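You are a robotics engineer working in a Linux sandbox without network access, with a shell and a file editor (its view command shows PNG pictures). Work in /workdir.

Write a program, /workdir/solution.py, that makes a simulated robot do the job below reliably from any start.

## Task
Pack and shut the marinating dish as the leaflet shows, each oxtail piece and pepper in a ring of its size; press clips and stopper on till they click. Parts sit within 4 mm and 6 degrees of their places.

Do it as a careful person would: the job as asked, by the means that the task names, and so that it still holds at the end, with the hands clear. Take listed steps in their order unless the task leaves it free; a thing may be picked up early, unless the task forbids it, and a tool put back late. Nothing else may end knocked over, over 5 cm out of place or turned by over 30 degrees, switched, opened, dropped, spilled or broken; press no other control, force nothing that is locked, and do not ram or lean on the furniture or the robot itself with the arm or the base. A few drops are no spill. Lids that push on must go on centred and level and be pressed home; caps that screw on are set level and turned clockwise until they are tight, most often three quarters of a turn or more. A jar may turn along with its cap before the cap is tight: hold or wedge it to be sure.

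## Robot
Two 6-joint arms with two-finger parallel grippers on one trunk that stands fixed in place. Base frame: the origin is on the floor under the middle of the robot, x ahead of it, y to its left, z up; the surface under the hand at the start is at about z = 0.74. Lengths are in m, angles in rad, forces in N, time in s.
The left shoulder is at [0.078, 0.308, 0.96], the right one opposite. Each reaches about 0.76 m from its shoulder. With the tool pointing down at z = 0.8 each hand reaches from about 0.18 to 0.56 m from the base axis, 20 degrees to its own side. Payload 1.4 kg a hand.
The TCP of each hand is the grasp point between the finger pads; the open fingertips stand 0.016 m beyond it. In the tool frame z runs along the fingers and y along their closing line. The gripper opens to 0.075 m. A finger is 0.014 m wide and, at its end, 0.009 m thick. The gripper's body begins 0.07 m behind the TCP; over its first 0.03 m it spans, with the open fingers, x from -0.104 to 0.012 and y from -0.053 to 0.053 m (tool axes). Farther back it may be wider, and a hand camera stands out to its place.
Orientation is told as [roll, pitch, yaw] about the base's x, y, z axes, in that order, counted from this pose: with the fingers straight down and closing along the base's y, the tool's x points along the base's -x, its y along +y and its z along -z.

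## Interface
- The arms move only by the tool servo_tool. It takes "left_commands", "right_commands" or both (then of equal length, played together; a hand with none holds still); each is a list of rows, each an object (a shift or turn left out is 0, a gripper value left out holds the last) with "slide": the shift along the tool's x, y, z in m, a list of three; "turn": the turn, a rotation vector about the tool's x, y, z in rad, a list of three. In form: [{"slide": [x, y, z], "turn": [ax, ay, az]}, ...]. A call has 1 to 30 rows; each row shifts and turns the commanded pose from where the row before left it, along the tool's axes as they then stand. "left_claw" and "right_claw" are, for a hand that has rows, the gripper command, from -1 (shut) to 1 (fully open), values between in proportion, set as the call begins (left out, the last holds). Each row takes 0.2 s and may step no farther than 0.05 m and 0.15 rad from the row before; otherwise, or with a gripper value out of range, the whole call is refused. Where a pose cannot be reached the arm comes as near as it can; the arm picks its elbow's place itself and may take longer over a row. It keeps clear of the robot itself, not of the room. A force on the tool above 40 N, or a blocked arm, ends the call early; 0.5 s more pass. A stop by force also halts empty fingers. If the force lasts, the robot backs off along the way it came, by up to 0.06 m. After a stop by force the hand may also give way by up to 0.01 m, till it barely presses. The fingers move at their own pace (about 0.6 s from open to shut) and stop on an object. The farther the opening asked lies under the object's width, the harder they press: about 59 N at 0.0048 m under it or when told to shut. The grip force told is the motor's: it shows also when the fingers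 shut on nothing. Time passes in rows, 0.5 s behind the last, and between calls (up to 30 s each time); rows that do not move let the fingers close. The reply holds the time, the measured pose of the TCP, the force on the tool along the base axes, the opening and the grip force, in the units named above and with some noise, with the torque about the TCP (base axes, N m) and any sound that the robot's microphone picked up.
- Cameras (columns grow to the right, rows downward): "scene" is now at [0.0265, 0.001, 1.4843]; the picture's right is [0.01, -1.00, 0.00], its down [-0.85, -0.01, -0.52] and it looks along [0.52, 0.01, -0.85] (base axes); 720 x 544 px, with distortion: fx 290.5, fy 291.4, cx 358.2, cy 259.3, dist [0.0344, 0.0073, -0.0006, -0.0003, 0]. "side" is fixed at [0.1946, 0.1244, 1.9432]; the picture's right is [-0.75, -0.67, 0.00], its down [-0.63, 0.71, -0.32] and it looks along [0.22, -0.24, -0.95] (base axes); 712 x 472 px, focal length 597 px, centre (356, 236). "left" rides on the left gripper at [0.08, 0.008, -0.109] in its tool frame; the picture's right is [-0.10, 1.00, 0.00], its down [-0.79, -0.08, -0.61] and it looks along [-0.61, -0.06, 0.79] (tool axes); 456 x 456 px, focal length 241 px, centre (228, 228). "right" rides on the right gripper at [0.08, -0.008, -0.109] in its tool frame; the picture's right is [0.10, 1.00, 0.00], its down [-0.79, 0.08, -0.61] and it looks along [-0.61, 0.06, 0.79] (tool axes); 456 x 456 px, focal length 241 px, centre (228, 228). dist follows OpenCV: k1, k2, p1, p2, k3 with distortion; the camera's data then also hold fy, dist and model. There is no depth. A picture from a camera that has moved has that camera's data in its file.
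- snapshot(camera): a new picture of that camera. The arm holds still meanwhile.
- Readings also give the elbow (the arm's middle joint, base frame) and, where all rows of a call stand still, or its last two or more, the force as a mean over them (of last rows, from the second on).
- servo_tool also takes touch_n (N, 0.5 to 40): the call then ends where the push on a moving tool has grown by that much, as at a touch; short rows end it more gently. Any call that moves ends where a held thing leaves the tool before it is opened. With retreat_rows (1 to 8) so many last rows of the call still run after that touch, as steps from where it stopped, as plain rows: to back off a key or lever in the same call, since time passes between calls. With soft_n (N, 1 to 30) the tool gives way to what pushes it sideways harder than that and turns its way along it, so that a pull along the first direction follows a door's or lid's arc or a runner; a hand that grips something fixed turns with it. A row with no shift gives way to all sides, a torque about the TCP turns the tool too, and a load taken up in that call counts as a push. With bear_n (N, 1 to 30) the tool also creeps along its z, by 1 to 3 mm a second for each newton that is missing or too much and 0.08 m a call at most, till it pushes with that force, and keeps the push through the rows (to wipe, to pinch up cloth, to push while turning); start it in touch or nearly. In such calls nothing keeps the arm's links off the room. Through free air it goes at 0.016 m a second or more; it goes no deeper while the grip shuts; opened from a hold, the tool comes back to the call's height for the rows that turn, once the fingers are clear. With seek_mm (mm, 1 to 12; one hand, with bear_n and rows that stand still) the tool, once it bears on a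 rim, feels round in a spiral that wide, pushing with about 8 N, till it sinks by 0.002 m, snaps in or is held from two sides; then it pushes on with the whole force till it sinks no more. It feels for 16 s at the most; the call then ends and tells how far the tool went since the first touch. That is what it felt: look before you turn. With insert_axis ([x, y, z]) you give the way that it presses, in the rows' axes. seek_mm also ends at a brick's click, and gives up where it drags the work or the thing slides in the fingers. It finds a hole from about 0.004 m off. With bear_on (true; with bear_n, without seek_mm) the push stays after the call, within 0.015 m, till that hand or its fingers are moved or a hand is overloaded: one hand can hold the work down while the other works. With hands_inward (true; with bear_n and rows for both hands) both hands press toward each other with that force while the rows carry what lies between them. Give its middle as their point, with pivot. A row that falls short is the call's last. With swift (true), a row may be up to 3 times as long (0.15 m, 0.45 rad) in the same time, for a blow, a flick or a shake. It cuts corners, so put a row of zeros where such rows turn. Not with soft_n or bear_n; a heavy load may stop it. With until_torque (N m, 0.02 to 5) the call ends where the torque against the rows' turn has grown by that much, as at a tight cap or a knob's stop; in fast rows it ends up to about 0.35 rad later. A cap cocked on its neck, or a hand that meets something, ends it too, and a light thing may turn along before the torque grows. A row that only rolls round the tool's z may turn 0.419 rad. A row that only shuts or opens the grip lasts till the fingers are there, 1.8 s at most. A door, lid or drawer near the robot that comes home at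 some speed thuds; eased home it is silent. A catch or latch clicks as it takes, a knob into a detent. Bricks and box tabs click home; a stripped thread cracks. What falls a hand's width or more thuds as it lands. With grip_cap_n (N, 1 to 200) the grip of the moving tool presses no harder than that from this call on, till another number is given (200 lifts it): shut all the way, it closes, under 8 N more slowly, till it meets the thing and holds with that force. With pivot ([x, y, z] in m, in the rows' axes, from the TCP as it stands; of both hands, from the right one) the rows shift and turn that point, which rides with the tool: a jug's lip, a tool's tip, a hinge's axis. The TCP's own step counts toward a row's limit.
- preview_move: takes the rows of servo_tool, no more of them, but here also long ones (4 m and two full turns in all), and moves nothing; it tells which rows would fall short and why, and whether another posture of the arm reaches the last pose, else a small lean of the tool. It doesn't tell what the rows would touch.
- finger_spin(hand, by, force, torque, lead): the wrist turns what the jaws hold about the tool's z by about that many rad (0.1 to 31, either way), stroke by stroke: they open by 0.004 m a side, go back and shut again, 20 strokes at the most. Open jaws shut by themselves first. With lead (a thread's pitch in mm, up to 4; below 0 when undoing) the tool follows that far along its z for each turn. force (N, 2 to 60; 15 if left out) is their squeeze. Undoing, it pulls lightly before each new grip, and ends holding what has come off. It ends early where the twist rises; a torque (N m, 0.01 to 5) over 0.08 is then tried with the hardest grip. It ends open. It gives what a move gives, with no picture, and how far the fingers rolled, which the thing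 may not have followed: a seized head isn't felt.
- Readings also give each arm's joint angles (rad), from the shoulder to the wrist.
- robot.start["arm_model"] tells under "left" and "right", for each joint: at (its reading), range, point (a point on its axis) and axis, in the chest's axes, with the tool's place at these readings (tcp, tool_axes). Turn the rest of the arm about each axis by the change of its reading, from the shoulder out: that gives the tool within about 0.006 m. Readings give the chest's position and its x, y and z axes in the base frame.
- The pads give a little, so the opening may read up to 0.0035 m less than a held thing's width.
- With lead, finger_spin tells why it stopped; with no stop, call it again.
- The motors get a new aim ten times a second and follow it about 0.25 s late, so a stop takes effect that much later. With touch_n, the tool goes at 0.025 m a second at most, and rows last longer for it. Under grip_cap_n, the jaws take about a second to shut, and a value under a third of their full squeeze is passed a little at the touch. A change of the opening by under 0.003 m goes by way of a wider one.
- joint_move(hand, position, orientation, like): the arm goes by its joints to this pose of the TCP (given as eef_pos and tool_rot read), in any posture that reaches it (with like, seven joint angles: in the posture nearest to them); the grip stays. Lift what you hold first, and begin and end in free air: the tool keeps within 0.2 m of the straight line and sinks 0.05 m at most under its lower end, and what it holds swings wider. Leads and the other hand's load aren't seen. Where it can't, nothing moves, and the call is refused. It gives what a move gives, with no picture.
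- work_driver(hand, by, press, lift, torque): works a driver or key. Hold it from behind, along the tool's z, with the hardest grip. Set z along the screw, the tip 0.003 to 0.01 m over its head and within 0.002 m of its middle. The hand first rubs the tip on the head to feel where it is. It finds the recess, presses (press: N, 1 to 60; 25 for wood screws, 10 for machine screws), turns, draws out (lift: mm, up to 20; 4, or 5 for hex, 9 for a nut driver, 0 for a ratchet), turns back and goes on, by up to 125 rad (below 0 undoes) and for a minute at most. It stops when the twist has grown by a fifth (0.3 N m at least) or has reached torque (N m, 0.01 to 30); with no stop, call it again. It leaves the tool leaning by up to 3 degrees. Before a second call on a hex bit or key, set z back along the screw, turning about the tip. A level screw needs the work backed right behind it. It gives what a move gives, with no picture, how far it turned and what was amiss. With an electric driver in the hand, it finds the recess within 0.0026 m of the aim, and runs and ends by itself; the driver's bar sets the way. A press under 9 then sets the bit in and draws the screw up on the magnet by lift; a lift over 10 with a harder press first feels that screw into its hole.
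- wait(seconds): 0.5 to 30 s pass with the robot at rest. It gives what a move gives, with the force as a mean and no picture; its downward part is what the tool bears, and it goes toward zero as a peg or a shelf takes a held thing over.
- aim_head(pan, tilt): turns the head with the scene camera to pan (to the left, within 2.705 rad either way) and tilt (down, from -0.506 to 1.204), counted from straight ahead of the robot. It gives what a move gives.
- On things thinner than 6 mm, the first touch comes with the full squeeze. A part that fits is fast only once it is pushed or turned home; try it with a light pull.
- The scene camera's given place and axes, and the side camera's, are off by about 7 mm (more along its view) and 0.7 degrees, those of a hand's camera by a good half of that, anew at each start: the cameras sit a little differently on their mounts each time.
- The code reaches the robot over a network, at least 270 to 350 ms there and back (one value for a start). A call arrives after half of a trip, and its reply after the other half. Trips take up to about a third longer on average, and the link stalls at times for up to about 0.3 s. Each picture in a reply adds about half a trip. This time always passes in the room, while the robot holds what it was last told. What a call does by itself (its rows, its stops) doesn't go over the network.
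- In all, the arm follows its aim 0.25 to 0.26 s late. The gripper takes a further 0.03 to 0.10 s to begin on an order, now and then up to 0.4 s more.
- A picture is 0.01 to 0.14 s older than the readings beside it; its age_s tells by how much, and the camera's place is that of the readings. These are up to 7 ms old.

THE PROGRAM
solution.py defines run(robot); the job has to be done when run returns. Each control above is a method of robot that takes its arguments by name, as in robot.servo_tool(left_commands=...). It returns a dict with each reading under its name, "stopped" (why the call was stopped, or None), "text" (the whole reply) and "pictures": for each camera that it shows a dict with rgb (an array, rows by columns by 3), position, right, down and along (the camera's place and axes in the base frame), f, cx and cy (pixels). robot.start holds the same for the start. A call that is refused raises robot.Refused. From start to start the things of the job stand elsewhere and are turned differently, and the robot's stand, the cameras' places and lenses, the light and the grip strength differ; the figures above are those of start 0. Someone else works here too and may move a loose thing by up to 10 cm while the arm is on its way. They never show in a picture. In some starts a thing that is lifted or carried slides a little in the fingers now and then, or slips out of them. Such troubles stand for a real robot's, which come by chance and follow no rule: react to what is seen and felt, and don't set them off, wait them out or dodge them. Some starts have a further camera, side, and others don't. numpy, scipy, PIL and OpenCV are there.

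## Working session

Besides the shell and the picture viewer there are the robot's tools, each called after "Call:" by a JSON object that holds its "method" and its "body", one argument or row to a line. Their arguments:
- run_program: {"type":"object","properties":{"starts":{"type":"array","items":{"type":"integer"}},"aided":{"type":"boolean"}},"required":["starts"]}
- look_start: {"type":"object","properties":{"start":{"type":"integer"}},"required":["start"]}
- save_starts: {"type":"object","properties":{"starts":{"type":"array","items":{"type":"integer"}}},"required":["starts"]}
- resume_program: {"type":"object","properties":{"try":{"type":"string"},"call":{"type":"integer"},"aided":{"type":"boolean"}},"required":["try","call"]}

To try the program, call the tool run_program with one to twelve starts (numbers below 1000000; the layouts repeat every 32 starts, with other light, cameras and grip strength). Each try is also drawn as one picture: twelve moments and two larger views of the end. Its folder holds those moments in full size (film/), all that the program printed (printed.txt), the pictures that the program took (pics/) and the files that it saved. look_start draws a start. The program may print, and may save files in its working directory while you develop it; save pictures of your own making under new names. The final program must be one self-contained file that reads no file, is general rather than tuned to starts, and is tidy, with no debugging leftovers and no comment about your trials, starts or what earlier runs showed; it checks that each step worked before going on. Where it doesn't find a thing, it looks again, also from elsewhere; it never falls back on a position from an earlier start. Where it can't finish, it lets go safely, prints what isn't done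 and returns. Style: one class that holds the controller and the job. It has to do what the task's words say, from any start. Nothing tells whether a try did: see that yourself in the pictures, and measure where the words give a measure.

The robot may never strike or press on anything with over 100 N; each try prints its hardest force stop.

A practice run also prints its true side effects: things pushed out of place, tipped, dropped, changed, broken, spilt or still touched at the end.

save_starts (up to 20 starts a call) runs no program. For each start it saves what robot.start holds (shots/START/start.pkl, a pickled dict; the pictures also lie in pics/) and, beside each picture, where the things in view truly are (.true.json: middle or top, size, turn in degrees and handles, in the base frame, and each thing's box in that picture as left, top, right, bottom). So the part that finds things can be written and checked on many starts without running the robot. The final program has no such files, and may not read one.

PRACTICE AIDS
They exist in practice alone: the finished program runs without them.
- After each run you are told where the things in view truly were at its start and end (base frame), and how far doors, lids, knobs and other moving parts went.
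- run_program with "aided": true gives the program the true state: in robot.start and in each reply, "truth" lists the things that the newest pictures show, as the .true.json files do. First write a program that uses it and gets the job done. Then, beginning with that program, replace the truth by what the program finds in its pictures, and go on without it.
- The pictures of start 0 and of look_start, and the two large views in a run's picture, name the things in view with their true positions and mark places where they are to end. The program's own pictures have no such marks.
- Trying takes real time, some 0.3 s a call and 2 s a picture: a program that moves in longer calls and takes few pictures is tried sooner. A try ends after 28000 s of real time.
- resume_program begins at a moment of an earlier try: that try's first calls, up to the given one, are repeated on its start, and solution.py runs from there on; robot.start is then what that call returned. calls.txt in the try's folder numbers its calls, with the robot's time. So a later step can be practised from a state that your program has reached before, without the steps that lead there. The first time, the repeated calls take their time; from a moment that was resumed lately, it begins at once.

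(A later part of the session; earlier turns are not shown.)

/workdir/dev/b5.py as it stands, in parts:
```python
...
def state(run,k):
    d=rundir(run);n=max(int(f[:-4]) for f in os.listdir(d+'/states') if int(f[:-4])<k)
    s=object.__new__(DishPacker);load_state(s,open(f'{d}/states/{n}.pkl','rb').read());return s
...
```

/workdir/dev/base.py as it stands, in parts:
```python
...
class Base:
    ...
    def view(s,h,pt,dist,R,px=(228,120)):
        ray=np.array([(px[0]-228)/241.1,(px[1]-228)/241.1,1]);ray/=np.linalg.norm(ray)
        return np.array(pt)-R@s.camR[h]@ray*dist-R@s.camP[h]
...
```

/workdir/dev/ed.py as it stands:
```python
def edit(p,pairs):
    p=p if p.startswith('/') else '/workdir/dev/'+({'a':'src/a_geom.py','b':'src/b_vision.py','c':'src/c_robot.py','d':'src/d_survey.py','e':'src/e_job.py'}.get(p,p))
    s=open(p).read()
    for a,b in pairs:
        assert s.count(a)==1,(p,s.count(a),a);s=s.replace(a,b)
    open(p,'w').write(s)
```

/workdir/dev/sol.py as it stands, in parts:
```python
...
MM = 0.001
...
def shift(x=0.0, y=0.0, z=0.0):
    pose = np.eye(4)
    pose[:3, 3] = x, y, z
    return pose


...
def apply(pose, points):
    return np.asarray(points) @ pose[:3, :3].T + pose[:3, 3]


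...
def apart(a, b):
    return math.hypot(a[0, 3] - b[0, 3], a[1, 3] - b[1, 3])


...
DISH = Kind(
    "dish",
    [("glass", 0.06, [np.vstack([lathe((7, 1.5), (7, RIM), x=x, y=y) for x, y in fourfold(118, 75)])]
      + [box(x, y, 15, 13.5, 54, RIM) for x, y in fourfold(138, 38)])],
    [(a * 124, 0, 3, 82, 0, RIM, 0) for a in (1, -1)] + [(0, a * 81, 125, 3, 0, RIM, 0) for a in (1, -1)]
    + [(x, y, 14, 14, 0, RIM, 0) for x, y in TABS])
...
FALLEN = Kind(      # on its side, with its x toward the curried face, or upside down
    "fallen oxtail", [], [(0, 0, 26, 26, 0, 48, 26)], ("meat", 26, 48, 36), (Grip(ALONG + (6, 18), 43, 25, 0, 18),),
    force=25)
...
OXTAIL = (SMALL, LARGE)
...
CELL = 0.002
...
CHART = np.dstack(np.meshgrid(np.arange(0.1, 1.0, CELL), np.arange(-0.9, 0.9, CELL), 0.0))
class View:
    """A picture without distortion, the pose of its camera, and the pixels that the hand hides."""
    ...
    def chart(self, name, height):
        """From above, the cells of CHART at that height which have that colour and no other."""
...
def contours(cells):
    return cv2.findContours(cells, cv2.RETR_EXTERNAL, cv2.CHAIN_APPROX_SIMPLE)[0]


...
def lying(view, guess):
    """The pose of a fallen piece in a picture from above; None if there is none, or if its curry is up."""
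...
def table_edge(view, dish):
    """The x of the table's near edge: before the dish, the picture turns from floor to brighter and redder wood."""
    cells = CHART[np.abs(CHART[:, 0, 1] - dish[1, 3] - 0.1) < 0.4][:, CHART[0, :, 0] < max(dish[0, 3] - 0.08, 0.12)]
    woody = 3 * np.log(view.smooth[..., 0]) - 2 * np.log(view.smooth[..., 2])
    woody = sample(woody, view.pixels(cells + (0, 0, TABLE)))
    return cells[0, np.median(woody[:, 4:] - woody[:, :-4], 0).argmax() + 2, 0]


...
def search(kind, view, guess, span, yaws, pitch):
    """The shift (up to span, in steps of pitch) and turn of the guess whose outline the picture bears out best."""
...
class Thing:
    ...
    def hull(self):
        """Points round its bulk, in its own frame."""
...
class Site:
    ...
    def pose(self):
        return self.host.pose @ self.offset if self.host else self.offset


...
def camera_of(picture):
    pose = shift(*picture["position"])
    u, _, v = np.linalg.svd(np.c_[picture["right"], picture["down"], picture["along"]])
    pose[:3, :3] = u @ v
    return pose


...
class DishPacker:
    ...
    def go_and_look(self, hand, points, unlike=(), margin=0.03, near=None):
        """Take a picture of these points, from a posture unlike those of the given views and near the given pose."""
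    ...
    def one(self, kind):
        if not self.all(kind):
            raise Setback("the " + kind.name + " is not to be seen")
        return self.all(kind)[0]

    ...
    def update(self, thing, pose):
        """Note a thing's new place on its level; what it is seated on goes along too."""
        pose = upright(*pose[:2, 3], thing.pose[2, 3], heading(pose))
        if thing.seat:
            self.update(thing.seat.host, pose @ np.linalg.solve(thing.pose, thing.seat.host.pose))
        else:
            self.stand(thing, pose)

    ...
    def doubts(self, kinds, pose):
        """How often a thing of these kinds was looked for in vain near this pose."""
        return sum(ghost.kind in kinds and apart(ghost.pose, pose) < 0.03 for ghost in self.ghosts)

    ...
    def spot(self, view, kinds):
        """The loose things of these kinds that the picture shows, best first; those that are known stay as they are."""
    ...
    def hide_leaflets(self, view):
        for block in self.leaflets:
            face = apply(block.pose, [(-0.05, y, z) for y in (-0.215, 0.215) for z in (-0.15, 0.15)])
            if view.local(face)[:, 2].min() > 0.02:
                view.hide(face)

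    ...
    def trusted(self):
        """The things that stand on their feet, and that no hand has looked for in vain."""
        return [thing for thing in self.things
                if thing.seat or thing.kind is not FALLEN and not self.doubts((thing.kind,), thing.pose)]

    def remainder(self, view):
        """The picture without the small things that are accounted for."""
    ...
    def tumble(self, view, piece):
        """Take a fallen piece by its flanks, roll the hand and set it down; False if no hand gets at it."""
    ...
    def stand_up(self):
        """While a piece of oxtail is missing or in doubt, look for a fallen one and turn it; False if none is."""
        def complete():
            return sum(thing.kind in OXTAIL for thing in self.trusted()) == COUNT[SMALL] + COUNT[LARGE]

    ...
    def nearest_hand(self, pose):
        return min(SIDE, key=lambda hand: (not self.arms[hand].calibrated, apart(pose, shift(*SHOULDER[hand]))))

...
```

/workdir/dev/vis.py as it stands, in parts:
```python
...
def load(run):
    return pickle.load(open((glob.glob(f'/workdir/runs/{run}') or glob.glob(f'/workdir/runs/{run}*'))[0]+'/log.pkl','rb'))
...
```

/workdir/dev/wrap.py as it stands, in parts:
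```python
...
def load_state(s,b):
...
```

```bash
cd /workdir/dev; cat p24.py; cat wrap.py | head -80; ls ../runs/056_start173 ../runs/056_start173/states | head -60; cat ../runs/056_start173/notes.txt | grep -E "STATE|TUMBLE|SETBACK|RESULT" | cut -c1-220 | head -40; ls *.pkl; nproc
```

```text
def probe(s):
    rng=np.random.default_rng(int(abs(s.state['left_eef_pos'][0])*1e6))
    def body(kind):
        s.attempt(lambda: s.arms['left'].calibrated or s.calibrate('left'))
        view=s.survey();c=s.loose(kind)
        places=DishPacker.resting_places
        def some(*a):
            P=[q for q in places(s,*a) if q[0].pose()[1,3]<.46];P=[q for q in P if (q[0].pose()[2,3]<TABLE+.002)==wood] or P;return [P[i] for i in rng.permutation(len(P))[:4]]
        wood=rng.random()<.6;s.resting_places=some
        try:
            for i in rng.permutation(len(c)):
                t=c[i];s.things.remove(t);ok=None
                for yaw in rng.uniform(0,6.28,4):
                    p=Thing(FALLEN,upright(*t.pose[:3,3],yaw));s.things.append(p)
                    cost=s.tumbling(view,p)[0].cost;s.things.remove(p)
                    if cost<29: ok=yaw;break
                s.things.append(t)
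                if ok is None: continue
                s.look_closely(s.go_and_look(s.nearest_hand(t.pose),apply(t.pose,t.hull())),t)
                s.things.remove(t);p=Thing(FALLEN,upright(*t.pose[:3,3],ok))
                s.things.append(p);s.note("TOPPLE",t.kind.name)
                if s.tumble(view,p): s.things.remove(p);break
                s.things.remove(p);s.things.append(t)
        finally: del s.resting_places
        s.survey();s.note('STATE',len(s.all(*OXTAIL)),s.ox())
    todo=[SMALL,LARGE];adv=Dev.advance
    def advance(s):
        kind=s.to_do()[0][0]
        if kind is LID: s.note('RESULT',s.ox());return False
        if kind in todo and len(s.loose(kind))<=(2 if kind is SMALL else 3):
            todo.remove(kind);body(kind);raise Setback('dev topple')
        return adv(s)
    Dev.advance=advance;s.run()
Dev.probe=probe
import pickle as _pk, time as _tm
np.set_printoptions(precision=3,suppress=True,linewidth=170)
KINDS={'clip':CLIP,'dish':DISH,'rack':RACK,'lid':LID,'pepper':PEPPER,'small':SMALL,'large':LARGE,'stopper':STOPPER}
def kindof(t): return next((v for k,v in KINDS.items() if k in t['name']),None)
def tpose(t): return upright(*t['centre'][:2],t['foot_top_z'][0],t['yaw']*DEG)
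def mmdeg(x): return np.r_[x[:3]/MM,x[3:6]/DEG].round(1)
class Logged:
    def __init__(s,robot):
        s.r=robot;s.start=robot.start;s.Refused=robot.Refused;s.log=[('start',{},dict(robot.start))];s.truth=robot.start.get('truth');s.notes=[]
    def __getattr__(s,name):
        def f(**kw):
            r=getattr(s.r,name)(**kw);s.log.append((name,kw,dict(r,pictures={n:dict(p,rgb=cv2.imencode('.jpg',p['rgb'],[cv2.IMWRITE_JPEG_QUALITY,97,cv2.IMWRITE_JPEG_SAMPLING_FACTOR,cv2.IMWRITE_JPEG_SAMPLING_FACTOR_444])[1]) for n,p in r.get('pictures',{}).items()})))
            if r.get('truth') and r.get('pictures'): s.truth=r['truth']
            return r
        return f
    def save(s): _pk.dump(s.log,open('log.pkl','wb'))
import io as _io, base64 as _b64, os as _os
def _globals():
    ks=[DISH,RACK,LID,TRAY,PEPPER,SMALL,LARGE,CLIP,STOPPER,*([FALLEN] if 'FALLEN' in globals() else [])];G={k.name:k for k in ks}
    for i,st in enumerate(_STEPS0):
        for j,o in enumerate(st[2]): G[f'seat{i}_{j}']=o
    for c in (Thing,Site,Arm,Block): G[c.__name__]=c
    return G
_STEPS0=list(STEPS)
def dump_state(s):
    ids={id(v):k for k,v in _globals().items()}
    def enc(o,memo):
        if id(o) in ids: return ('G',ids[id(o)])
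        if isinstance(o,(Thing,Site,Arm,Block)):
            if id(o) in memo: return ('R',memo[id(o)])
            memo[id(o)]=n=len(memo);return ('O',type(o).__name__,n,{k:enc(v,memo) for k,v in vars(o).items()})
        if isinstance(o,(list,tuple)): return ('L' if isinstance(o,list) else 'T',[enc(v,memo) for v in o])
        if isinstance(o,dict): return ('D',{k:enc(v,memo) for k,v in o.items()})
        return ('A',o.tolist()) if isinstance(o,np.ndarray) else ('V',o.item() if isinstance(o,np.generic) else o)
    return _pk.dumps(enc({k:v for k,v in vars(s).items() if k not in ('robot','state','f')},{}))
def load_state(s,b):
    G=_globals();memo={}
    def dec(o):
        t=o[0]
        if t=='G': return G[o[1]]
        if t=='R': return memo[o[1]]
        if t=='O':
            x=memo[o[2]]=object.__new__(G[o[1]]);vars(x).update({k:dec(v) for k,v in o[3].items()});return x
        if t in 'LT': return (list if t=='L' else tuple)(dec(v) for v in o[1])
        if t=='D': return {k:dec(v) for k,v in o[1].items()}
        return np.array(o[1]) if t=='A' else o[1]
    vars(s).update(dec(_pk.loads(b)))
RESUME=None
../runs/056_start173:
calls.txt
film.png
log.pkl
notes.txt
printed.txt
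solution.py
states

../runs/056_start173/states:
100.pkl
129.pkl
195.pkl
223.pkl
245.pkl
274.pkl
299.pkl
330.pkl
383.pkl
397.pkl
4.pkl
408.pkl
416.pkl
427.pkl
43.pkl
438.pkl
449.pkl
460.pkl
472.pkl
483.pkl
494.pkl
505.pkl
516.pkl
527.pkl
538.pkl
549.pkl
560.pkl
60.pkl
164 435s TUMBLE [351.9 1.6 744.0] yaw 66  left cost 10.0 face 180 tilt 48 last lean 30 [468.0 231.0 773.7] cpu 0.5
166 444s TUMBLE [345.8 -2.8 744.0] yaw 66  left cost 11.5 face 165 tilt 48 last lean 30 [452.0 199.0 773.7] cpu 0.6
194 525s STATE 5 sm[454.0 211.0 756.0]y-17t94
194 525s SETBACK dev topple
201 551s TUMBLE [442.7 206.8 740.0] yaw -90 sm[454.0 211.0 756.0]y-17t94 left cost 7.7 face 0 tilt -22 last lean 54 [481.9 211.8 770.9] cpu 0.9
359 963s TUMBLE [329.4 151.0 744.0] yaw -88  left cost 11.6 face 15 tilt -22 last lean 54 [477.0 288.0 770.9] cpu 0.6
361 971s TUMBLE [326.6 149.3 744.0] yaw -88  left cost 11.7 face 15 tilt -22 last lean 54 [445.0 288.0 770.9] cpu 0.7
382 1032s STATE 5 la[471.0 297.0 761.0]y57t91
382 1032s SETBACK dev topple
389 1055s TUMBLE [150.9 -531.9 740.0] yaw 20 la[471.0 297.0 761.0]y57t91 right cost 10.1 face 180 tilt 36 last lean 30 [516.0 -249.0 773.7] cpu 1.0
394 1073s SETBACK the fingers have not got the fallen oxtail
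400 1086s TUMBLE [155.2 -536.5 740.0] yaw 55 la[471.0 297.0 761.0]y57t91 right cost 13.5 face 180 tilt 36 last lean 30 [516.0 -249.0 773.7] cpu 1.2
405 1103s SETBACK the fingers have not got the fallen oxtail
411 1116s TUMBLE [145.6 -511.5 740.0] yaw 50 la[471.0 297.0 761.0]y57t91 right cost 12.5 face 180 tilt 54 last lean 22 [275.0 -439.6 774.3] cpu 1.3
413 1123s SETBACK the right hand met something on its way down
419 1136s TUMBLE [145.7 -513.7 740.0] yaw 30 la[471.0 297.0 761.0]y57t91 right cost 11.3 face 180 tilt 48 last lean 30 [516.0 -249.0 773.7] cpu 1.0
424 1153s SETBACK the fingers have not got the fallen oxtail
430 1168s TUMBLE [158.0 -568.4 740.0] yaw 0 la[471.0 297.0 761.0]y57t91 right cost 17.3 face 195 tilt 36 last lean 30 [516.0 -249.0 773.7] cpu 1.3
435 1185s SETBACK the fingers have not got the fallen oxtail
441 1198s TUMBLE [142.9 -516.1 740.0] yaw 20 la[471.0 297.0 761.0]y57t91 right cost 17.4 face 0 tilt -22 last lean 54 [513.9 -300.2 770.9] cpu 1.4
446 1217s SETBACK the fingers have not got the fallen oxtail
452 1231s TUMBLE [152.8 -562.1 740.0] yaw 10 la[471.0 297.0 761.0]y57t91 right cost 14.9 face 195 tilt 48 last lean 30 [516.0 -249.0 773.7] cpu 1.2
457 1248s SETBACK the fingers have not got the fallen oxtail
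463 1261s TUMBLE [158.2 -568.3 740.0] yaw 10 la[471.0 297.0 761.0]y57t91 right cost 17.4 face 0 tilt -22 last lean 54 [513.9 -300.2 770.9] cpu 1.1
468 1278s SETBACK the fingers have not got the fallen oxtail
475 1294s TUMBLE [143.2 -519.3 740.0] yaw 30 la[471.0 297.0 761.0]y57t91 right cost 17.6 face 180 tilt 36 last lean 30 [516.0 -249.0 773.7] cpu 1.2
480 1310s SETBACK the fingers have not got the fallen oxtail
486 1324s TUMBLE [142.0 -517.1 740.0] yaw 20 la[471.0 297.0 761.0]y57t91 right cost 19.5 face 180 tilt 36 last lean 30 [516.0 -249.0 773.7] cpu 1.2
491 1340s SETBACK the fingers have not got the fallen oxtail
497 1354s TUMBLE [140.2 -513.5 740.0] yaw 20 la[471.0 297.0 761.0]y57t91 right cost 19.9 face 0 tilt -22 last lean 54 [513.9 -300.2 770.9] cpu 0.9
502 1372s SETBACK the fingers have not got the fallen oxtail
508 1386s TUMBLE [155.3 -570.7 740.0] yaw 10 la[471.0 297.0 761.0]y57t91 right cost 17.1 face 180 tilt 30 last lean 30 [516.0 -249.0 773.7] cpu 1.4
513 1403s SETBACK the fingers have not got the fallen oxtail
519 1417s TUMBLE [139.1 -511.3 740.0] yaw 30 la[471.0 297.0 761.0]y57t91 right cost 21.2 face 0 tilt -22 last lean 54 [513.9 -300.2 770.9] cpu 1.0
524 1435s SETBACK the fingers have not got the fallen oxtail
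530 1450s TUMBLE [139.5 -514.4 740.0] yaw 15 la[471.0 297.0 761.0]y57t91 right cost 18.7 face 180 tilt 30 last lean 30 [516.0 -249.0 773.7] cpu 1.0
535 1467s SETBACK the fingers have not got the fallen oxtail
541 1481s TUMBLE [152.0 -568.1 740.0] yaw 5 la[471.0 297.0 761.0]y57t91 right cost 19.3 face 0 tilt -22 last lean 54 [513.9 -300.2 770.9] cpu 1.2
546 1498s SETBACK the fingers have not got the fallen oxtail
552 1512s TUMBLE [135.0 -511.5 740.0] yaw 15 la[471.0 297.0 761.0]y57t91 right cost 20.3 face 180 tilt 30 last lean 30 [516.0 -249.0 773.7] cpu 0.8
cal007.pkl
dishobs.pkl
foodobs.pkl
geo.pkl
geo2.pkl
lagdata.pkl
meet.pkl
ox_large.pkl
ox_small.pkl
oxfit.pkl
oxviews.pkl
rackcams.pkl
scenes.pkl
sights.pkl
2
```

```bash
cd /workdir/dev; grep -n "table_edge" src/*.py; sed -n 1,60p pdev.py | cut -c1-260; cat build.py | cut -c1-200; ls /tmp/*.py 2>/dev/null | tail -20
```

```text
src/b_vision.py:295:def table_edge(view, dish):
src/e_job.py:71:                free &= CHART[..., 0] > table_edge(view, self.one(DISH).pose) + 0.008
def tp(t):
    P=tpose(t);return P@turn(2,math.pi/2) if kindof(t) in (CLIP,LARGE,SMALL) else P
_fit=fit;_last=[None];_all=[]
def fit(*a,**k):
    _last[0]=_fit(*a,**k);_all.append(_last[0]);return _last[0]
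def f1(x): return '['+' '.join('%.1f'%v for v in np.ravel(x))+']'
class Dev(DishPacker):
    def note(s,*a):
        s.f.write(f"{len(s.robot.log)-1} {s.state['time_s']:.0f}s "+' '.join(map(str,a))+'\n');s.f.flush()
    def true(s,kind,pose):
        c=[t for t in s.robot.truth or [] if kindof(t) is kind or (kind in OXTAIL and kindof(t) in OXTAIL)]
        t=min(c,key=lambda t:apart(tp(t),pose)) if c else None
        return t if t and apart(tp(t),pose)<.08 else None
    def err(s,kind,pose):
        t=s.true(kind,pose)
        if not t: return ''
        return 'err'+f1(np.r_[(pose[:3,3]-tp(t)[:3,3])/MM,wrap(heading(pose)-heading(tp(t)),2*math.pi if kind in OXTAIL else math.pi)/DEG])+(' WRONGSIZE' if kindof(t) is not kind else '')
    def rel(s,c):
        TP=s.held(c.hand) if s.arms[c.hand].holds else c.thing.pose
        t=s.true(c.thing.kind,TP);h=c.site.host and s.true(c.site.host.kind,c.site.host.pose)
        if not(t and h): return ''
        H=tp(h);H=H@turn(2,math.pi*round(wrap(heading(c.site.host.pose)-heading(H))/math.pi))
        e=between(H@c.site.offset@turn(2,c.spin),tp(t));y=wrap(heading(tp(t))-heading(H@c.site.offset@turn(2,c.spin)),math.pi)
        P=np.linalg.solve(H@c.site.offset@turn(2,c.spin),tp(t))
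        return 'TRUE'+f1(np.r_[P[:3,3]/MM,y/DEG])+f" tilt {t['tilt']}"+(' EST'+f1(np.linalg.solve(c.site.pose()@turn(2,c.spin),TP)[:3,3]/MM))
    def call(s,name,**k):
        r=super().call(name,**k)
        if r.get('heard') or r.get('stopped') or 'out of reach' in r['text'] or 'would meet' in r['text']: s.note('  !!',r.get('heard',''),r.get('stopped') or '',*[l[:200] for l in r['text'].split('\n') if 'reach' in l or 'would meet' in l])
        return r
    def look(s,h):
        v=super().look(h);s.robot.log[-1][1].update(camera_pose=v.camera,tool=v.tool,hidden=np.packbits(v.hidden),tag='',items=[]);v.items=s.robot.log[-1][1]['items'];return v
    def sg(s):
        g=_last[0];return f'sup {g.support:.2f} c{g.contrast:.2f} seen {g.seen:.2f} h{g.holes}'
    def locate(s,view,thing,*a,**k):
        _all.clear();p=super().locate(view,thing,*a,**k);_last[0]=next((g for g in _all if g.pose is p),None) or max(_all,key=lambda g:g.contrast);q=_last[0].pose
        if hasattr(view,'items'): view.items.append((thing.kind.name,q))
        s.note('   locate',thing.kind.name,'NONE' if p is None else '',s.sg(),'moved',f1(mmdeg(between(thing.pose,q))),s.err(thing.kind,q));return p
    def check_hold(s,h,view,**k):
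        arm=s.arms[h];b=arm.in_hand.copy();r=super().check_hold(h,view,**k);q=view.tool@arm.in_hand;view.items.append((arm.holds.kind.name,q))
        s.note('   hold',s.sg(),'gap %.1f'%(s.gap(h)/MM),'moved',f1(mmdeg(between(b,arm.in_hand))),s.err(arm.holds.kind,q));return r
    def calibrate(s,h):
        super().calibrate(h);s.note('calibrated',h,f1(s.arms[h].errors[:6]/DEG),f1(mmdeg(s.arms[h].errors[6:12])),f1(mmdeg(s.arms[h].errors[12:18])))
    def survey(s):
        v=super().survey();s.note('survey',len(s.things),' '.join(f'{t.kind.name[:4]}{s.err(t.kind,t.pose)[3:]}' for t in s.things if not t.seat and t.kind is not TRAY));return v
    def plan(s,*a):
        t=_tm.process_time();c=super().plan(*a);g=c.grip
        s.note('PLAN',c.thing.kind.name,f1(c.thing.pose[:3,3]/MM),c.hand,'seat' if c.site.final else 'REST',f1(c.site.pose()[:3,3]/MM),f'cost {c.cost:.1f} w{g.width} face {c.facing/DEG:.0f} tilt {c.tilt/DEG:.0f} spin {c.spin/DEG:.0f}',f'skew {g.skew/DEG:.0f} r
    def st(s,h): return f"F{f1(s.state[h+'_contact_force'])} M{f1(np.array(s.state[h+'_torque'][:2])*10)} lag{f1((s.arms[h].aim[:3,3]-s.reading(h)[:3,3])/MM)}"
    def lower(s,h,goal,heights,**k):
        m=super().lower(h,goal,heights,**k);s.note('  lower',f1(np.array(heights)/MM),'at',f1((s.tool(h)-goal)[:3,3]/MM),s.st(h));return m
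    def push(s,h,goal,lag,*a,**k):
        r=super().push(h,goal,lag,*a,**k);s.note('  push',a,'at',f1((s.tool(h)-goal)[:3,3]/MM),f1(mmdeg(between(goal,s.tool(h)))[3:]),s.st(h));return r
    def touch_down(s,h,goal,*a):
        n=len(s.robot.log);r=super().touch_down(h,goal,*a);s.note('  touch',len(s.robot.log)-n,'h %.1f'%(r/MM),'at',f1((s.tool(h)-goal)[:3,3]/MM),s.st(h));return r
    def home_in(s,h,goal,*a):
        n=len(s.robot.log);r=super().home_in(h,goal,*a);s.note('   home',len(s.robot.log)-n,'at',f1((s.tool(h)-goal)[:3,3]/MM),s.st(h));return r
    def lead(s,h,aims):
        super().lead(h,aims)
        if len(aims)==1: s.note('  lead',f1(s.tool(h)[:3,3]/MM),s.st(h))
    def grasp(s,c):
# build.py [final | extra.py ...] [RUN:call]
import glob,sys,base64,pickle
src=''.join(open(f).read() for f in sorted(glob.glob('/workdir/dev/src/[a-e]_*.py')))
open('/workdir/dev/sol.py','w').write(src)
A=sys.argv[1:]
if A==['final']: open('/workdir/solution.py','w').write(src)
elif A:
    out=src+'\n\n'+open('/workdir/dev/wrap.py').read()+open('/workdir/dev/pdev.py').read()
    for a in A:
        if ':' in a:
            run,k=a.split(':');d=glob.glob('/workdir/runs/'+run+'*')[0];L=pickle.load(open(d+'/log.pkl','rb'))
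            st={}
            for x in L[:int(k)+1]: st.update({n:v for n,v in x[2].items() if n.startswith(('left_','right_','time_s'))})
            out+=f"\nRESUME=({k},{base64.b64encode(open(f'{d}/states/{k}.pkl','rb').read())!r},{st!r})\n"
        elif a not in('pdev.py','dev'): out+='\n'+open('/workdir/dev/'+a).read()
    open('/workdir/solution.py','w').write(out)
/tmp/fv4.py
/tmp/g.py
/tmp/q1.py
/tmp/q2.py
/tmp/s12.py
/tmp/s12b.py
/tmp/sol_new.py
/tmp/t.py
/tmp/t1.py
/tmp/t2.py
/tmp/t3.py
/tmp/t4.py
/tmp/t5.py
/tmp/t6.py
/tmp/t7.py
/tmp/t8.py
/tmp/t9.py
/tmp/top.py
/tmp/x.py
/tmp/z.py
```

```bash
cd /workdir/dev; sed -n 520,562p src/e_job.py; sed -n 760,826p src/e_job.py
```

```text
            self.lift(hand, 0.018)
        self.touch_down(hand, seat @ np.linalg.inv(self.arms[hand].in_hand), 0.004)
        self.stand(thing, seat)
        return self.release(hand)

    def tumble(self, view, piece):
        """Take a fallen piece by its flanks, roll the hand and set it down; False if no hand gets at it."""
        carry, last = self.tumbling(view, piece)
        if last is None:
            return False
        hand, tool = carry.hand, piece.pose @ carry.grasp()
        gap, _ = self.opening(carry, tool)
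        self.park(OTHER[hand])
        self.travel(hand, self.above(hand, tool, gap, self.rise(piece.pose), [piece]), gap)
        self.close_on(carry, tool, gap, np.linalg.inv(carry.grasp()))
        self.lift(hand, self.rise(piece.pose))
        self.travel(hand, shift(z=HOVER) @ last)
        self.touch_down(hand, last, 0.022)
        self.stand(piece, carry.site.pose())
        self.release(hand, max(gap - self.arms[hand].held_gap, RELEASE))
        return True

    def stand_up(self):
        """While a piece of oxtail is missing or in doubt, look for a fallen one and turn it; False if none is."""
        def complete():
            return sum(thing.kind in OXTAIL for thing in self.trusted()) == COUNT[SMALL] + COUNT[LARGE]

        view = self.survey() if self.all(FALLEN) or not complete() else None
        self.things = [thing for thing in self.things if thing.kind is not FALLEN]
        for piece in [] if complete() else self.spot(self.remainder(view), (FALLEN,)):
            if self.doubts((FALLEN,), piece.pose) < 2 and apart(piece.pose, self.one(DISH).pose) < 0.62:
                self.ghosts.append(piece)
                close_up = self.go_and_look(self.nearest_hand(piece.pose), apply(piece.pose, piece.hull()))
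                if (pose := lying(self.remainder(close_up), piece.pose)) is not None:
                    self.ghosts.remove(piece)
                    piece.pose = pose
                    self.things = [t for t in self.things if t.kind not in OXTAIL or t in self.trusted()] + [piece]
                    return self.tumble(view, piece)
        return False

    # ------------------------------------------------------------ checking

    def nearest_hand(self, pose):
            self.put(carry)
        return True

    def advance(self):
        """Make the next move of the job; False once all is done."""
        if self.latched < len(self.on_lid()):
            self.press_again()
        if self.stirred and (packed := [food for food in self.all(*FOOD) if food.seat]):
            self.inspect(packed)
        self.stirred = False
        if not self.to_do():
            return self.slide_back()
        kind, host, offsets, depth = self.to_do()[0]
        if kind is LID and not self.covered() and self.touch_up():
            return True
        if kind in OXTAIL and self.stand_up():
            return True
        self.scan(OXTAIL if kind in OXTAIL else (kind,))
        if not self.loose(kind):
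            raise Setback("a " + kind.name + " is not to be seen", *self.loose(*OXTAIL))
        for hand, arm in self.arms.items():
            if not arm.calibrated and (hand == "left" or kind is not RACK):
                self.calibrate(hand)
        if host is RACK:        # a rack that is off the dish's middle is partly made up for
            halfway = step(between(self.one(RACK).pose, self.centred(self.one(RACK))) / 2)
            offsets = [halfway @ offset for offset in offsets]
        seats = [Site(self.one(host), offset, depth, True) for offset in offsets]
        for thing, seat in ((thing, seat) for thing in self.loose(kind) for seat in seats):
            if kind in FOOD and self.good_enough(thing, seat):
                thing.seat, self.stirred = seat, True
                return True
        carry = self.plan(self.loose(kind), seats)
        if not self.arms[carry.hand].calibrated:
            self.calibrate(carry.hand)
            return True
        self.park(OTHER[carry.hand])
        if self.grasp(carry):
            self.stirred = kind in FOOD and carry.site.final
            self.daring = self.daring if carry.slide is not None else 0.0
            self.confirm(carry, self.put(carry))
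        return True

    def attempt(self, *moves):
        """The result of the last of these moves, or None if one of them meets with a setback."""
        try:
            return [move() for move in moves][-1]
        except (Setback, self.robot.Refused, ArithmeticError, ValueError, cv2.error) as setback:
            print("Setback:", *setback.args[:1])
            self.shunned += [(hand, self.tool(hand)) for hand, arm in self.arms.items() if not arm.parked]
            self.things = [thing for thing in self.things if thing.seat or thing not in setback.args[1:]]
            return None

    def run(self):
        busy, idle, most = None, 0, 0
        while busy is not False and idle < PATIENCE:
            busy = self.attempt(self.advance) if busy else self.attempt(self.let_go, self.survey, self.advance)
            seated = sum(thing.seat is not None for thing in self.things)
            idle, most = 0 if seated > most else idle + (0.5 if busy else 1), max(most, seated)
        self.attempt(self.let_go)
        for hand in SIDE:
            self.attempt(lambda: self.park(hand))
        missing = ", ".join(f"{len(offsets)} x {kind.name}" for kind, _, offsets, _ in self.to_do())
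        print("Not done: " + missing if missing else "The dish is packed and shut.")


def run(robot):
    DishPacker(robot).run()
```

```bash
cd /workdir/dev; cat > /tmp/cand.py <<'E'
import glob,pickle,sys,os
exec(open('sol.py').read());exec(open('wrap.py').read())
def V(kw,p):
    v=View(dict(p,rgb=cv2.imdecode(p['rgb'],1)), kw.get('camera_pose') if kw.get('camera_pose') is not None else camera_of(p));return v
def area(view,guess):
    meat=view.chart('meat',guess[2,3]+.032)
    d=np.linalg.norm(CHART[...,:2]-guess[:2,3],axis=-1);near=d<.05
    hs=[cv2.convexHull(c) for c in contours(cv2.medianBlur(meat&near,3))]
    if not hs: return 0,0
    h=max(hs,key=cv2.contourArea);f=cv2.fillConvexPoly(0*meat,h,1)
    return round(math.sqrt(cv2.contourArea(h))*CELL/MM), round(d[f>0].max()/MM)
for d in sys.argv[1:]:
    L=pickle.load(open(d+'/log.pkl','rb'));ks=sorted(int(os.path.basename(f)[:-4]) for f in glob.glob(d+'/states/*.pkl'))
    notes=open(d+'/notes.txt').read().split('\n')
    tops=[int(l.split()[0]) for l in notes if 'dev topple' in l]
    for n in tops:
        k=min([k for k in ks if k>=n],default=None)
        if k is None: continue
        s=object.__new__(DishPacker);load_state(s,open(f'{d}/states/{k}.pkl','rb').read())
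        i=next(i for i in range(k,len(L)) if 'scene' in L[i][2].get('pictures',{}))
        v=V({},L[i][2]['pictures']['scene']);s.hide_leaflets(v)
        T=[t for t in L[i][2]['truth'] if 'oxtail' in t['name'] and t['tilt']>30]
        edge=table_edge(v,s.one(DISH).pose)
        print(d[-12:],n,k,i,'edge %.3f'%edge,'true',[(np.round(t['centre'],3),t['tilt']) for t in T])
        s.things=[t for t in s.things if t.kind is not FALLEN]
        C=s.spot(s.remainder(v),(FALLEN,))
        for c in C: print('    ',c.pose[:3,3].round(3),'doubts',s.doubts((FALLEN,),c.pose),'dx %.3f'%(c.pose[0,3]-edge),'TRUE' if any(np.linalg.norm(np.array(t['centre'][:2])-c.pose[:2,3])<.04 for t in T) else '')
E
(PYTHONPATH=.:$PYTHONPATH timeout 200 python /tmp/cand.py ../runs/056_* > /tmp/c1.txt 2>&1 & PYTHONPATH=.:$PYTHONPATH timeout 200 python /tmp/cand.py ../runs/055_* > /tmp/c2.txt 2>&1; wait); cat /tmp/c1.txt /tmp/c2.txt
```

```text
056_start133 166 167 167 edge 0.208 true [(array([0.471, 0.302, 0.758]), 90)]
     [0.489 0.309 0.74 ] doubts 0 dx 0.281 TRUE
     [0.433 0.52  0.74 ] doubts 2 dx 0.225 
056_start133 316 317 317 edge 0.208 true [(array([0.414, 0.4  , 0.766]), 93)]
     [0.432 0.402 0.74 ] doubts 0 dx 0.224 TRUE
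     [0.433 0.521 0.74 ] doubts 2 dx 0.225 
     [0.141 0.56  0.74 ] doubts 0 dx -0.067 
056_start169 225 226 226 edge 0.240 true [(array([0.483, 0.413, 0.758]), 90)]
     [0.213 0.303 0.74 ] doubts 0 dx -0.027 
     [0.207 0.371 0.74 ] doubts 0 dx -0.033 
     [0.466 0.413 0.74 ] doubts 0 dx 0.226 TRUE
     [0.457 0.557 0.74 ] doubts 2 dx 0.217 
     [0.141 0.528 0.74 ] doubts 2 dx -0.099 
056_start169 427 428 428 edge 0.240 true []
     [0.457 0.557 0.74 ] doubts 2 dx 0.217 
     [0.143 0.523 0.74 ] doubts 2 dx -0.097 
056_start173 194 195 195 edge 0.200 true [(array([0.454, 0.211, 0.756]), 94)]
     [0.438 0.206 0.74 ] doubts 0 dx 0.238 TRUE
     [ 0.176 -0.531  0.74 ] doubts 0 dx -0.024 
     [0.409 0.404 0.74 ] doubts 2 dx 0.209 
     [0.178 0.492 0.74 ] doubts 0 dx -0.022 
     [0.138 0.554 0.74 ] doubts 2 dx -0.062 
056_start173 382 383 383 edge 0.200 true [(array([0.471, 0.297, 0.761]), 91)]
     [0.462 0.283 0.74 ] doubts 0 dx 0.262 TRUE
     [0.409 0.404 0.74 ] doubts 2 dx 0.209 
     [0.137 0.546 0.74 ] doubts 2 dx -0.063 
056_start175 246 247 247 edge 0.302 true [(array([0.435, 0.401, 0.758]), 90)]
     [ 0.276 -0.29   0.74 ] doubts 0 dx -0.026 
     [ 0.246 -0.031  0.74 ] doubts 0 dx -0.056 
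     [ 0.269 -0.115  0.74 ] doubts 0 dx -0.033 
     [0.209 0.14  0.74 ] doubts 0 dx -0.093 
     [0.245 0.253 0.74 ] doubts 0 dx -0.057 
     [0.195 0.166 0.74 ] doubts 0 dx -0.107 
     [0.243 0.295 0.74 ] doubts 0 dx -0.059 
     [0.43  0.399 0.74 ] doubts 0 dx 0.128 TRUE
     [ 0.14  -0.545  0.74 ] doubts 0 dx -0.162 
     [ 0.199 -0.361  0.74 ] doubts 0 dx -0.103 
     [ 0.245 -0.22   0.74 ] doubts 0 dx -0.057 
     [ 0.138 -0.634  0.74 ] doubts 0 dx -0.164 
     [ 0.2   -0.556  0.74 ] doubts 2 dx -0.102 
     [0.523 0.465 0.74 ] doubts 2 dx 0.221 
     [ 0.174 -0.741  0.74 ] doubts 2 dx -0.128 
     [0.128 0.528 0.74 ] doubts 2 dx -0.174 
056_start175 435 436 436 edge 0.302 true [(array([0.44 , 0.328, 0.761]), 91)]
     [ 0.269 -0.194  0.74 ] doubts 0 dx -0.033 
     [ 0.23  -0.238  0.74 ] doubts 0 dx -0.072 
     [0.203 0.18  0.74 ] doubts 0 dx -0.099 
     [ 0.27  -0.107  0.74 ] doubts 0 dx -0.032 
     [0.456 0.331 0.74 ] doubts 0 dx 0.154 TRUE
     [ 0.278 -0.294  0.74 ] doubts 0 dx -0.024 
     [0.241 0.295 0.74 ] doubts 0 dx -0.061 
     [ 0.221 -0.04   0.74 ] doubts 0 dx -0.081 
     [0.523 0.466 0.74 ] doubts 2 dx 0.221 
     [ 0.172 -0.742  0.74 ] doubts 2 dx -0.130 
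     [0.128 0.531 0.74 ] doubts 2 dx -0.174 
056_start177 252 253 253 edge 0.306 true [(array([0.404, 0.142, 0.762]), 90)]
     [0.415 0.145 0.744] doubts 0 dx 0.109 TRUE
     [0.268 0.086 0.74 ] doubts 0 dx -0.038 
     [0.281 0.135 0.74 ] doubts 0 dx -0.025 
     [ 0.165 -0.687  0.74 ] doubts 0 dx -0.141 
     [0.205 0.29  0.74 ] doubts 0 dx -0.101 
     [0.535 0.466 0.74 ] doubts 2 dx 0.229 
     [0.251 0.361 0.74 ] doubts 2 dx -0.055 
     [0.248 0.275 0.74 ] doubts 4 dx -0.058 
     [0.14  0.526 0.74 ] doubts 2 dx -0.166 
056_start177 557 558 558 edge 0.306 true []
     [0.272 0.09  0.74 ] doubts 0 dx -0.034 
     [0.275 0.129 0.74 ] doubts 0 dx -0.031 
     [ 0.171 -0.659  0.74 ] doubts 0 dx -0.135 
     [ 0.165 -0.707  0.74 ] doubts 0 dx -0.141 
     [0.255 0.437 0.74 ] doubts 0 dx -0.051 
     [ 0.19  -0.562  0.74 ] doubts 2 dx -0.116 
     [0.536 0.467 0.74 ] doubts 2 dx 0.230 
     [0.145 0.514 0.74 ] doubts 2 dx -0.161 
Traceback (most recent call last):
  File "/tmp/cand.py", line 13, in <module>
    L=pickle.load(open(d+'/log.pkl','rb'));ks=sorted(int(os.path.basename(f)[:-4]) for f in glob.glob(d+'/states/*.pkl'))
                  ~~~~^^^^^^^^^^^^^^^^^^^
FileNotFoundError: [Errno 2] No such file or directory: '../runs/055_start133/log.pkl'
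```

```bash
cd /workdir/dev; cat > /tmp/area.py <<'E'
import glob,pickle,sys,os
exec(open('sol.py').read());exec(open('wrap.py').read())
def V(kw,p):
    v=View(dict(p,rgb=cv2.imdecode(p['rgb'],1)), kw.get('camera_pose') if kw.get('camera_pose') is not None else camera_of(p))
    if 'hidden' in kw: v.hidden=np.unpackbits(kw['hidden'])[:v.hidden.size].reshape(v.hidden.shape).astype(v.hidden.dtype)
    return v
def area(view,guess):
    meat=view.chart('meat',guess[2,3]+.032)
    d=np.linalg.norm(CHART[...,:2]-guess[:2,3],axis=-1);near=d<.05
    hs=[cv2.convexHull(c) for c in contours(cv2.medianBlur(meat&near,3))]
    if not hs: return 0,0
    h=max(hs,key=cv2.contourArea);f=cv2.fillConvexPoly(0*meat,h,1)
    return round(math.sqrt(cv2.contourArea(h))*CELL/MM), round(d[f>0].max()/MM)
import re
for d in sys.argv[1:]:
    if not os.path.exists(d+'/log.pkl'): continue
    L=pickle.load(open(d+'/log.pkl','rb'))
    notes=open(d+'/notes.txt').read().split('\n')
    for l in notes:
        if 'TUMBLE' not in l: continue
        n=int(l.split()[0]);xyz=np.array(re.search(r'\[([^\]]*)\]',l).group(1).split(),float)*MM
        i=next((i for i in range(n,max(n-2,0),-1) if set(L[i][2].get('pictures',{}))&{'left','right'} and 'camera_pose' in L[i][1]),None)
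        if i is None: continue
        p=[p for k,p in L[i][2]['pictures'].items() if k!='scene'][0]
        T=[t for t in L[i][2]['truth'] if 'oxtail' in t['name'] and t['tilt']>30 and np.linalg.norm(np.array(t['centre'][:2])-xyz[:2])<.04]
        print(d[-12:],n,xyz,area(V(L[i][1],p),shift(*xyz)),'TRUE' if T else '')
E
(PYTHONPATH=.:$PYTHONPATH timeout 200 python /tmp/area.py ../runs/056_* > /tmp/c1.txt 2>&1 & PYTHONPATH=.:$PYTHONPATH timeout 200 python /tmp/area.py ../runs/055_* ../runs/054_* > /tmp/c2.txt 2>&1; wait); cat /tmp/c1.txt /tmp/c2.txt
```

```text
056_start133 144 [0.364 0.123 0.744] (0, 0) 
056_start133 174 [0.483 0.305 0.74 ] (29, 21) TRUE
056_start133 296 [0.39  0.366 0.74 ] (3, 22) 
056_start133 323 [0.424 0.4   0.74 ] (35, 24) TRUE
056_start133 348 [0.468 0.397 0.74 ] (34, 24) TRUE
056_start169 206 [0.364 0.154 0.744] (9, 49) 
056_start169 241 [ 0.193 -0.251  0.74 ] (26, 41) 
056_start169 252 [ 0.206 -0.221  0.74 ] (66, 50) 
056_start169 263 [0.465 0.411 0.74 ] (32, 22) TRUE
056_start169 406 [0.319 0.301 0.744] (3, 50) 
056_start173 166 [ 0.346 -0.003  0.744] (8, 48) 
056_start173 201 [0.443 0.207 0.74 ] (30, 22) TRUE
056_start173 361 [0.327 0.149 0.744] (5, 49) 
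056_start173 389 [ 0.151 -0.532  0.74 ] (35, 46) 
056_start173 400 [ 0.155 -0.536  0.74 ] (34, 48) 
056_start173 411 [ 0.146 -0.512  0.74 ] (34, 49) 
056_start173 419 [ 0.146 -0.514  0.74 ] (33, 47) 
056_start173 430 [ 0.158 -0.568  0.74 ] (78, 50) 
056_start173 441 [ 0.143 -0.516  0.74 ] (40, 48) 
056_start173 452 [ 0.153 -0.562  0.74 ] (78, 50) 
056_start173 463 [ 0.158 -0.568  0.74 ] (78, 50) 
056_start173 475 [ 0.143 -0.519  0.74 ] (36, 48) 
056_start173 486 [ 0.142 -0.517  0.74 ] (37, 47) 
056_start173 497 [ 0.14  -0.513  0.74 ] (38, 49) 
056_start173 508 [ 0.155 -0.571  0.74 ] (78, 51) 
056_start173 519 [ 0.139 -0.511  0.74 ] (39, 49) 
056_start173 530 [ 0.14  -0.514  0.74 ] (38, 50) 
056_start173 541 [ 0.152 -0.568  0.74 ] (77, 51) 
056_start173 552 [ 0.135 -0.512  0.74 ] (42, 49) 
056_start173 563 [ 0.138 -0.513  0.74 ] (44, 49) 
056_start175 226 [0.442 0.069 0.744] (8, 49) 
056_start175 253 [0.435 0.402 0.74 ] (31, 22) TRUE
056_start175 414 [0.442 0.144 0.744] (4, 22) 
056_start175 508 [0.442 0.324 0.74 ] (38, 28) TRUE
056_start177 230 [0.33  0.176 0.74 ] (3, 39) 
056_start177 259 [0.416 0.136 0.744] (39, 41) TRUE
056_start177 326 [ 0.272 -0.491  0.74 ] (53, 51) 
056_start177 337 [0.243 0.113 0.74 ] (48, 50) 
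056_start177 348 [0.246 0.048 0.74 ] (61, 50) 
056_start177 360 [0.238 0.072 0.74 ] (61, 50) 
056_start177 374 [ 0.268 -0.474  0.74 ] (50, 39) 
056_start177 385 [0.242 0.062 0.74 ] (69, 50) 
056_start177 394 [0.241 0.066 0.74 ] (59, 50) 
056_start177 405 [ 0.268 -0.466  0.74 ] (47, 45) 
056_start177 416 [ 0.27  -0.408  0.74 ] (53, 46) 
056_start177 429 [0.387 0.367 0.74 ] (32, 22) TRUE
056_start177 535 [0.461 0.116 0.744] (3, 21) 
055_start161 149 [0.396 0.297 0.74 ] (0, 0) 
055_start161 177 [0.383 0.279 0.74 ] (31, 21) TRUE
055_start161 319 [0.388 0.169 0.744] (3, 22) 
055_start161 350 [0.335 0.043 0.744] (37, 28) TRUE
055_start167 187 [0.441 0.004 0.744] (9, 48) 
055_start167 223 [ 0.391 -0.514  0.74 ] (29, 20) TRUE
055_start167 370 [0.374 0.013 0.744] (4, 24) 
055_start167 412 [0.385 0.377 0.74 ] (38, 28) TRUE
055_start169 184 [0.364 0.155 0.744] (9, 49) 
055_start170 200 [0.332 0.042 0.744] (7, 50) 
055_start170 295 [0.367 0.242 0.74 ] (32, 22) TRUE
055_start170 413 [0.337 0.116 0.744] (4, 22) 
055_start170 539 [0.357 0.249 0.74 ] (37, 27) TRUE
055_start171 157 [0.215 0.002 0.74 ] (3, 42) 
055_start171 279 [0.285 0.131 0.744] (4, 23) 
055_start171 370 [0.476 0.395 0.74 ] (36, 25) TRUE
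055_start174 169 [0.289 0.095 0.744] (10, 45) 
055_start174 241 [0.405 0.283 0.74 ] (29, 20) TRUE
055_start174 365 [0.316 0.275 0.74 ] (4, 23) 
055_start174 481 [0.493 0.295 0.74 ] (33, 24) TRUE
055_start176 154 [0.356 0.114 0.744] (7, 47) 
055_start176 188 [0.501 0.384 0.74 ] (30, 22) TRUE
055_start176 317 [0.367 0.191 0.744] (3, 22) 
055_start176 344 [0.452 0.379 0.74 ] (34, 25) TRUE
```

```bash
cd /workdir/dev; cat > /tmp/e.py <<'E'
from ed import edit
edit('b',[("""    if not hulls or cv2.contourArea(hull := max(hulls, key=cv2.contourArea)) * CELL ** 2 < 0.02 ** 2:
""","""    if not hulls or not 0.02 < math.sqrt(cv2.contourArea(hull := max(hulls, key=cv2.contourArea))) * CELL < 0.046:
""")])
edit('d',[("self.spot(rest, OXTAIL) + 2 * self.spot(rest, (FALLEN,))","self.spot(rest, OXTAIL) + 3 * self.spot(rest, (FALLEN,))")])
edit('e',[("""        for piece in [] if complete() else self.spot(self.remainder(view), (FALLEN,)):
            if self.doubts((FALLEN,), piece.pose) < 2 and apart(piece.pose, self.one(DISH).pose) < 0.62:
                self.ghosts.append(piece)
                close_up = self.go_and_look(self.nearest_hand(piece.pose), apply(piece.pose, piece.hull()))
                if (pose := lying(self.remainder(close_up), piece.pose)) is not None:
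                    self.ghosts.remove(piece)
                    piece.pose = pose
                    self.things = [t for t in self.things if t.kind not in OXTAIL or t in self.trusted()] + [piece]
                    return self.tumble(view, piece)
        return False
""","""        dish = self.one(DISH).pose
        for piece in [] if complete() else self.spot(self.remainder(view), (FALLEN,)):
            on_table = piece.pose[0, 3] > table_edge(view, dish) and apart(piece.pose, dish) < 0.62
            if on_table and self.doubts((FALLEN,), piece.pose) < 3:
                self.ghosts.append(piece)
                close_up = self.go_and_look(self.nearest_hand(piece.pose), apply(piece.pose, piece.hull()))
                if (pose := lying(self.remainder(close_up), piece.pose)) is not None:
                    piece.pose = pose
                    self.things = [t for t in self.things if t.kind not in OXTAIL or t in self.trusted()] + [piece]
                    turned = self.tumble(view, piece)
                    self.ghosts.remove(piece)
                    return turned
        return False
""")])
E
PYTHONPATH=.:$PYTHONPATH python /tmp/e.py && python build.py final && awk 'length>120' ../solution.py | wc -l; grep -n "class Thing" -B2 -A12 sol.py
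cat > /tmp/su.py <<'E'
import glob,pickle,sys,os
exec(open('sol.py').read());exec(open('wrap.py').read())
def V(kw,p):
    v=View(dict(p,rgb=cv2.imdecode(p['rgb'],1)), kw.get('camera_pose') if kw.get('camera_pose') is not None else camera_of(p))
    if 'hidden' in kw: v.hidden=np.unpackbits(kw['hidden'])[:v.hidden.size].reshape(v.hidden.shape).astype(v.hidden.dtype)
    return v
for d,k,n in [('173',383,None),('173',397,None),('169',226,263),('175',247,253),('175',436,508),('177',253,259),('133',167,174)]:
    d='../runs/056_start'+d;L=pickle.load(open(d+'/log.pkl','rb'))
    s=object.__new__(DishPacker);load_state(s,open(f'{d}/states/{k}.pkl','rb').read())
    s.state={}
    for x in L[:k+1]: s.state.update({a:v for a,v in x[2].items() if a.startswith(('left_','right_','time_s'))})
    i=next(i for i in range(k-3,len(L)) if 'scene' in L[i][2].get('pictures',{}))
    v=V({},L[i][2]['pictures']['scene']);s.hide_leaflets(v)
    T=[np.round(t['centre'],3) for t in L[i][2]['truth'] if 'oxtail' in t['name'] and t['tilt']>30]
    def gl(h,pts):
        print('  look',h,pts.mean(0).round(3))
        j=n or next(j for j in range(i+1,len(L)) if 'camera_pose' in L[j][1])
        j=next(j for j in range(j,0,-1) if 'camera_pose' in L[j][1])
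        return V(L[j][1],[p for a,p in L[j][2]['pictures'].items() if a!='scene'][0])
    s.survey=lambda:v;s.go_and_look=gl;s.tumble=lambda view,p:print('  tumble',p.pose[:3,3].round(3)) or True
    g=len(s.ghosts);print(d[-8:],k,'true',T);print('  ->',s.stand_up(),len(s.ghosts)-g)
E
PYTHONPATH=.:$PYTHONPATH timeout 300 python /tmp/su.py
```

```text
0
646-
647-@dataclass(eq=False)
648:class Thing:
649-    kind: Kind
650-    pose: np.ndarray
651-    size: float = 0.0               # of its patch, as long as a hand's camera has not told its kind
652-    seat: "Site" = None             # where it is in the dish, once it is there
653-    tries: int = 0                  # how often it was put there
654-
655-    def blocks(self):
656-        return [Block(self.pose @ shift(x * MM, y * MM, (low + high) / 2 * MM),
657-                      np.array([half_x, half_y, (high - low) / 2]) * MM, corner * MM)
658-                for x, y, half_x, half_y, low, high, corner in self.kind.bulk]
659-
660-    def distance(self, pose):
start173 383 true [array([0.471, 0.297, 0.761])]
  look left [0.461 0.284 0.764]
  -> False 1
start173 397 true [array([0.471, 0.297, 0.761])]
  look left [0.461 0.283 0.764]
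  -> False 1
start169 226 true [array([0.483, 0.413, 0.758])]
  -> False 0
start175 247 true [array([0.435, 0.401, 0.758])]
  look left [0.429 0.399 0.764]
  tumble [0.435 0.401 0.74 ]
  -> True 0
start175 436 true [array([0.44 , 0.328, 0.761])]
  -> False 0
start177 253 true [array([0.404, 0.142, 0.762])]
  look left [0.415 0.145 0.768]
  tumble [0.416 0.136 0.744]
  -> True 0
start133 167 true [array([0.471, 0.302, 0.758])]
  look left [0.488 0.309 0.764]
  tumble [0.483 0.305 0.74 ]
  -> True 0
```

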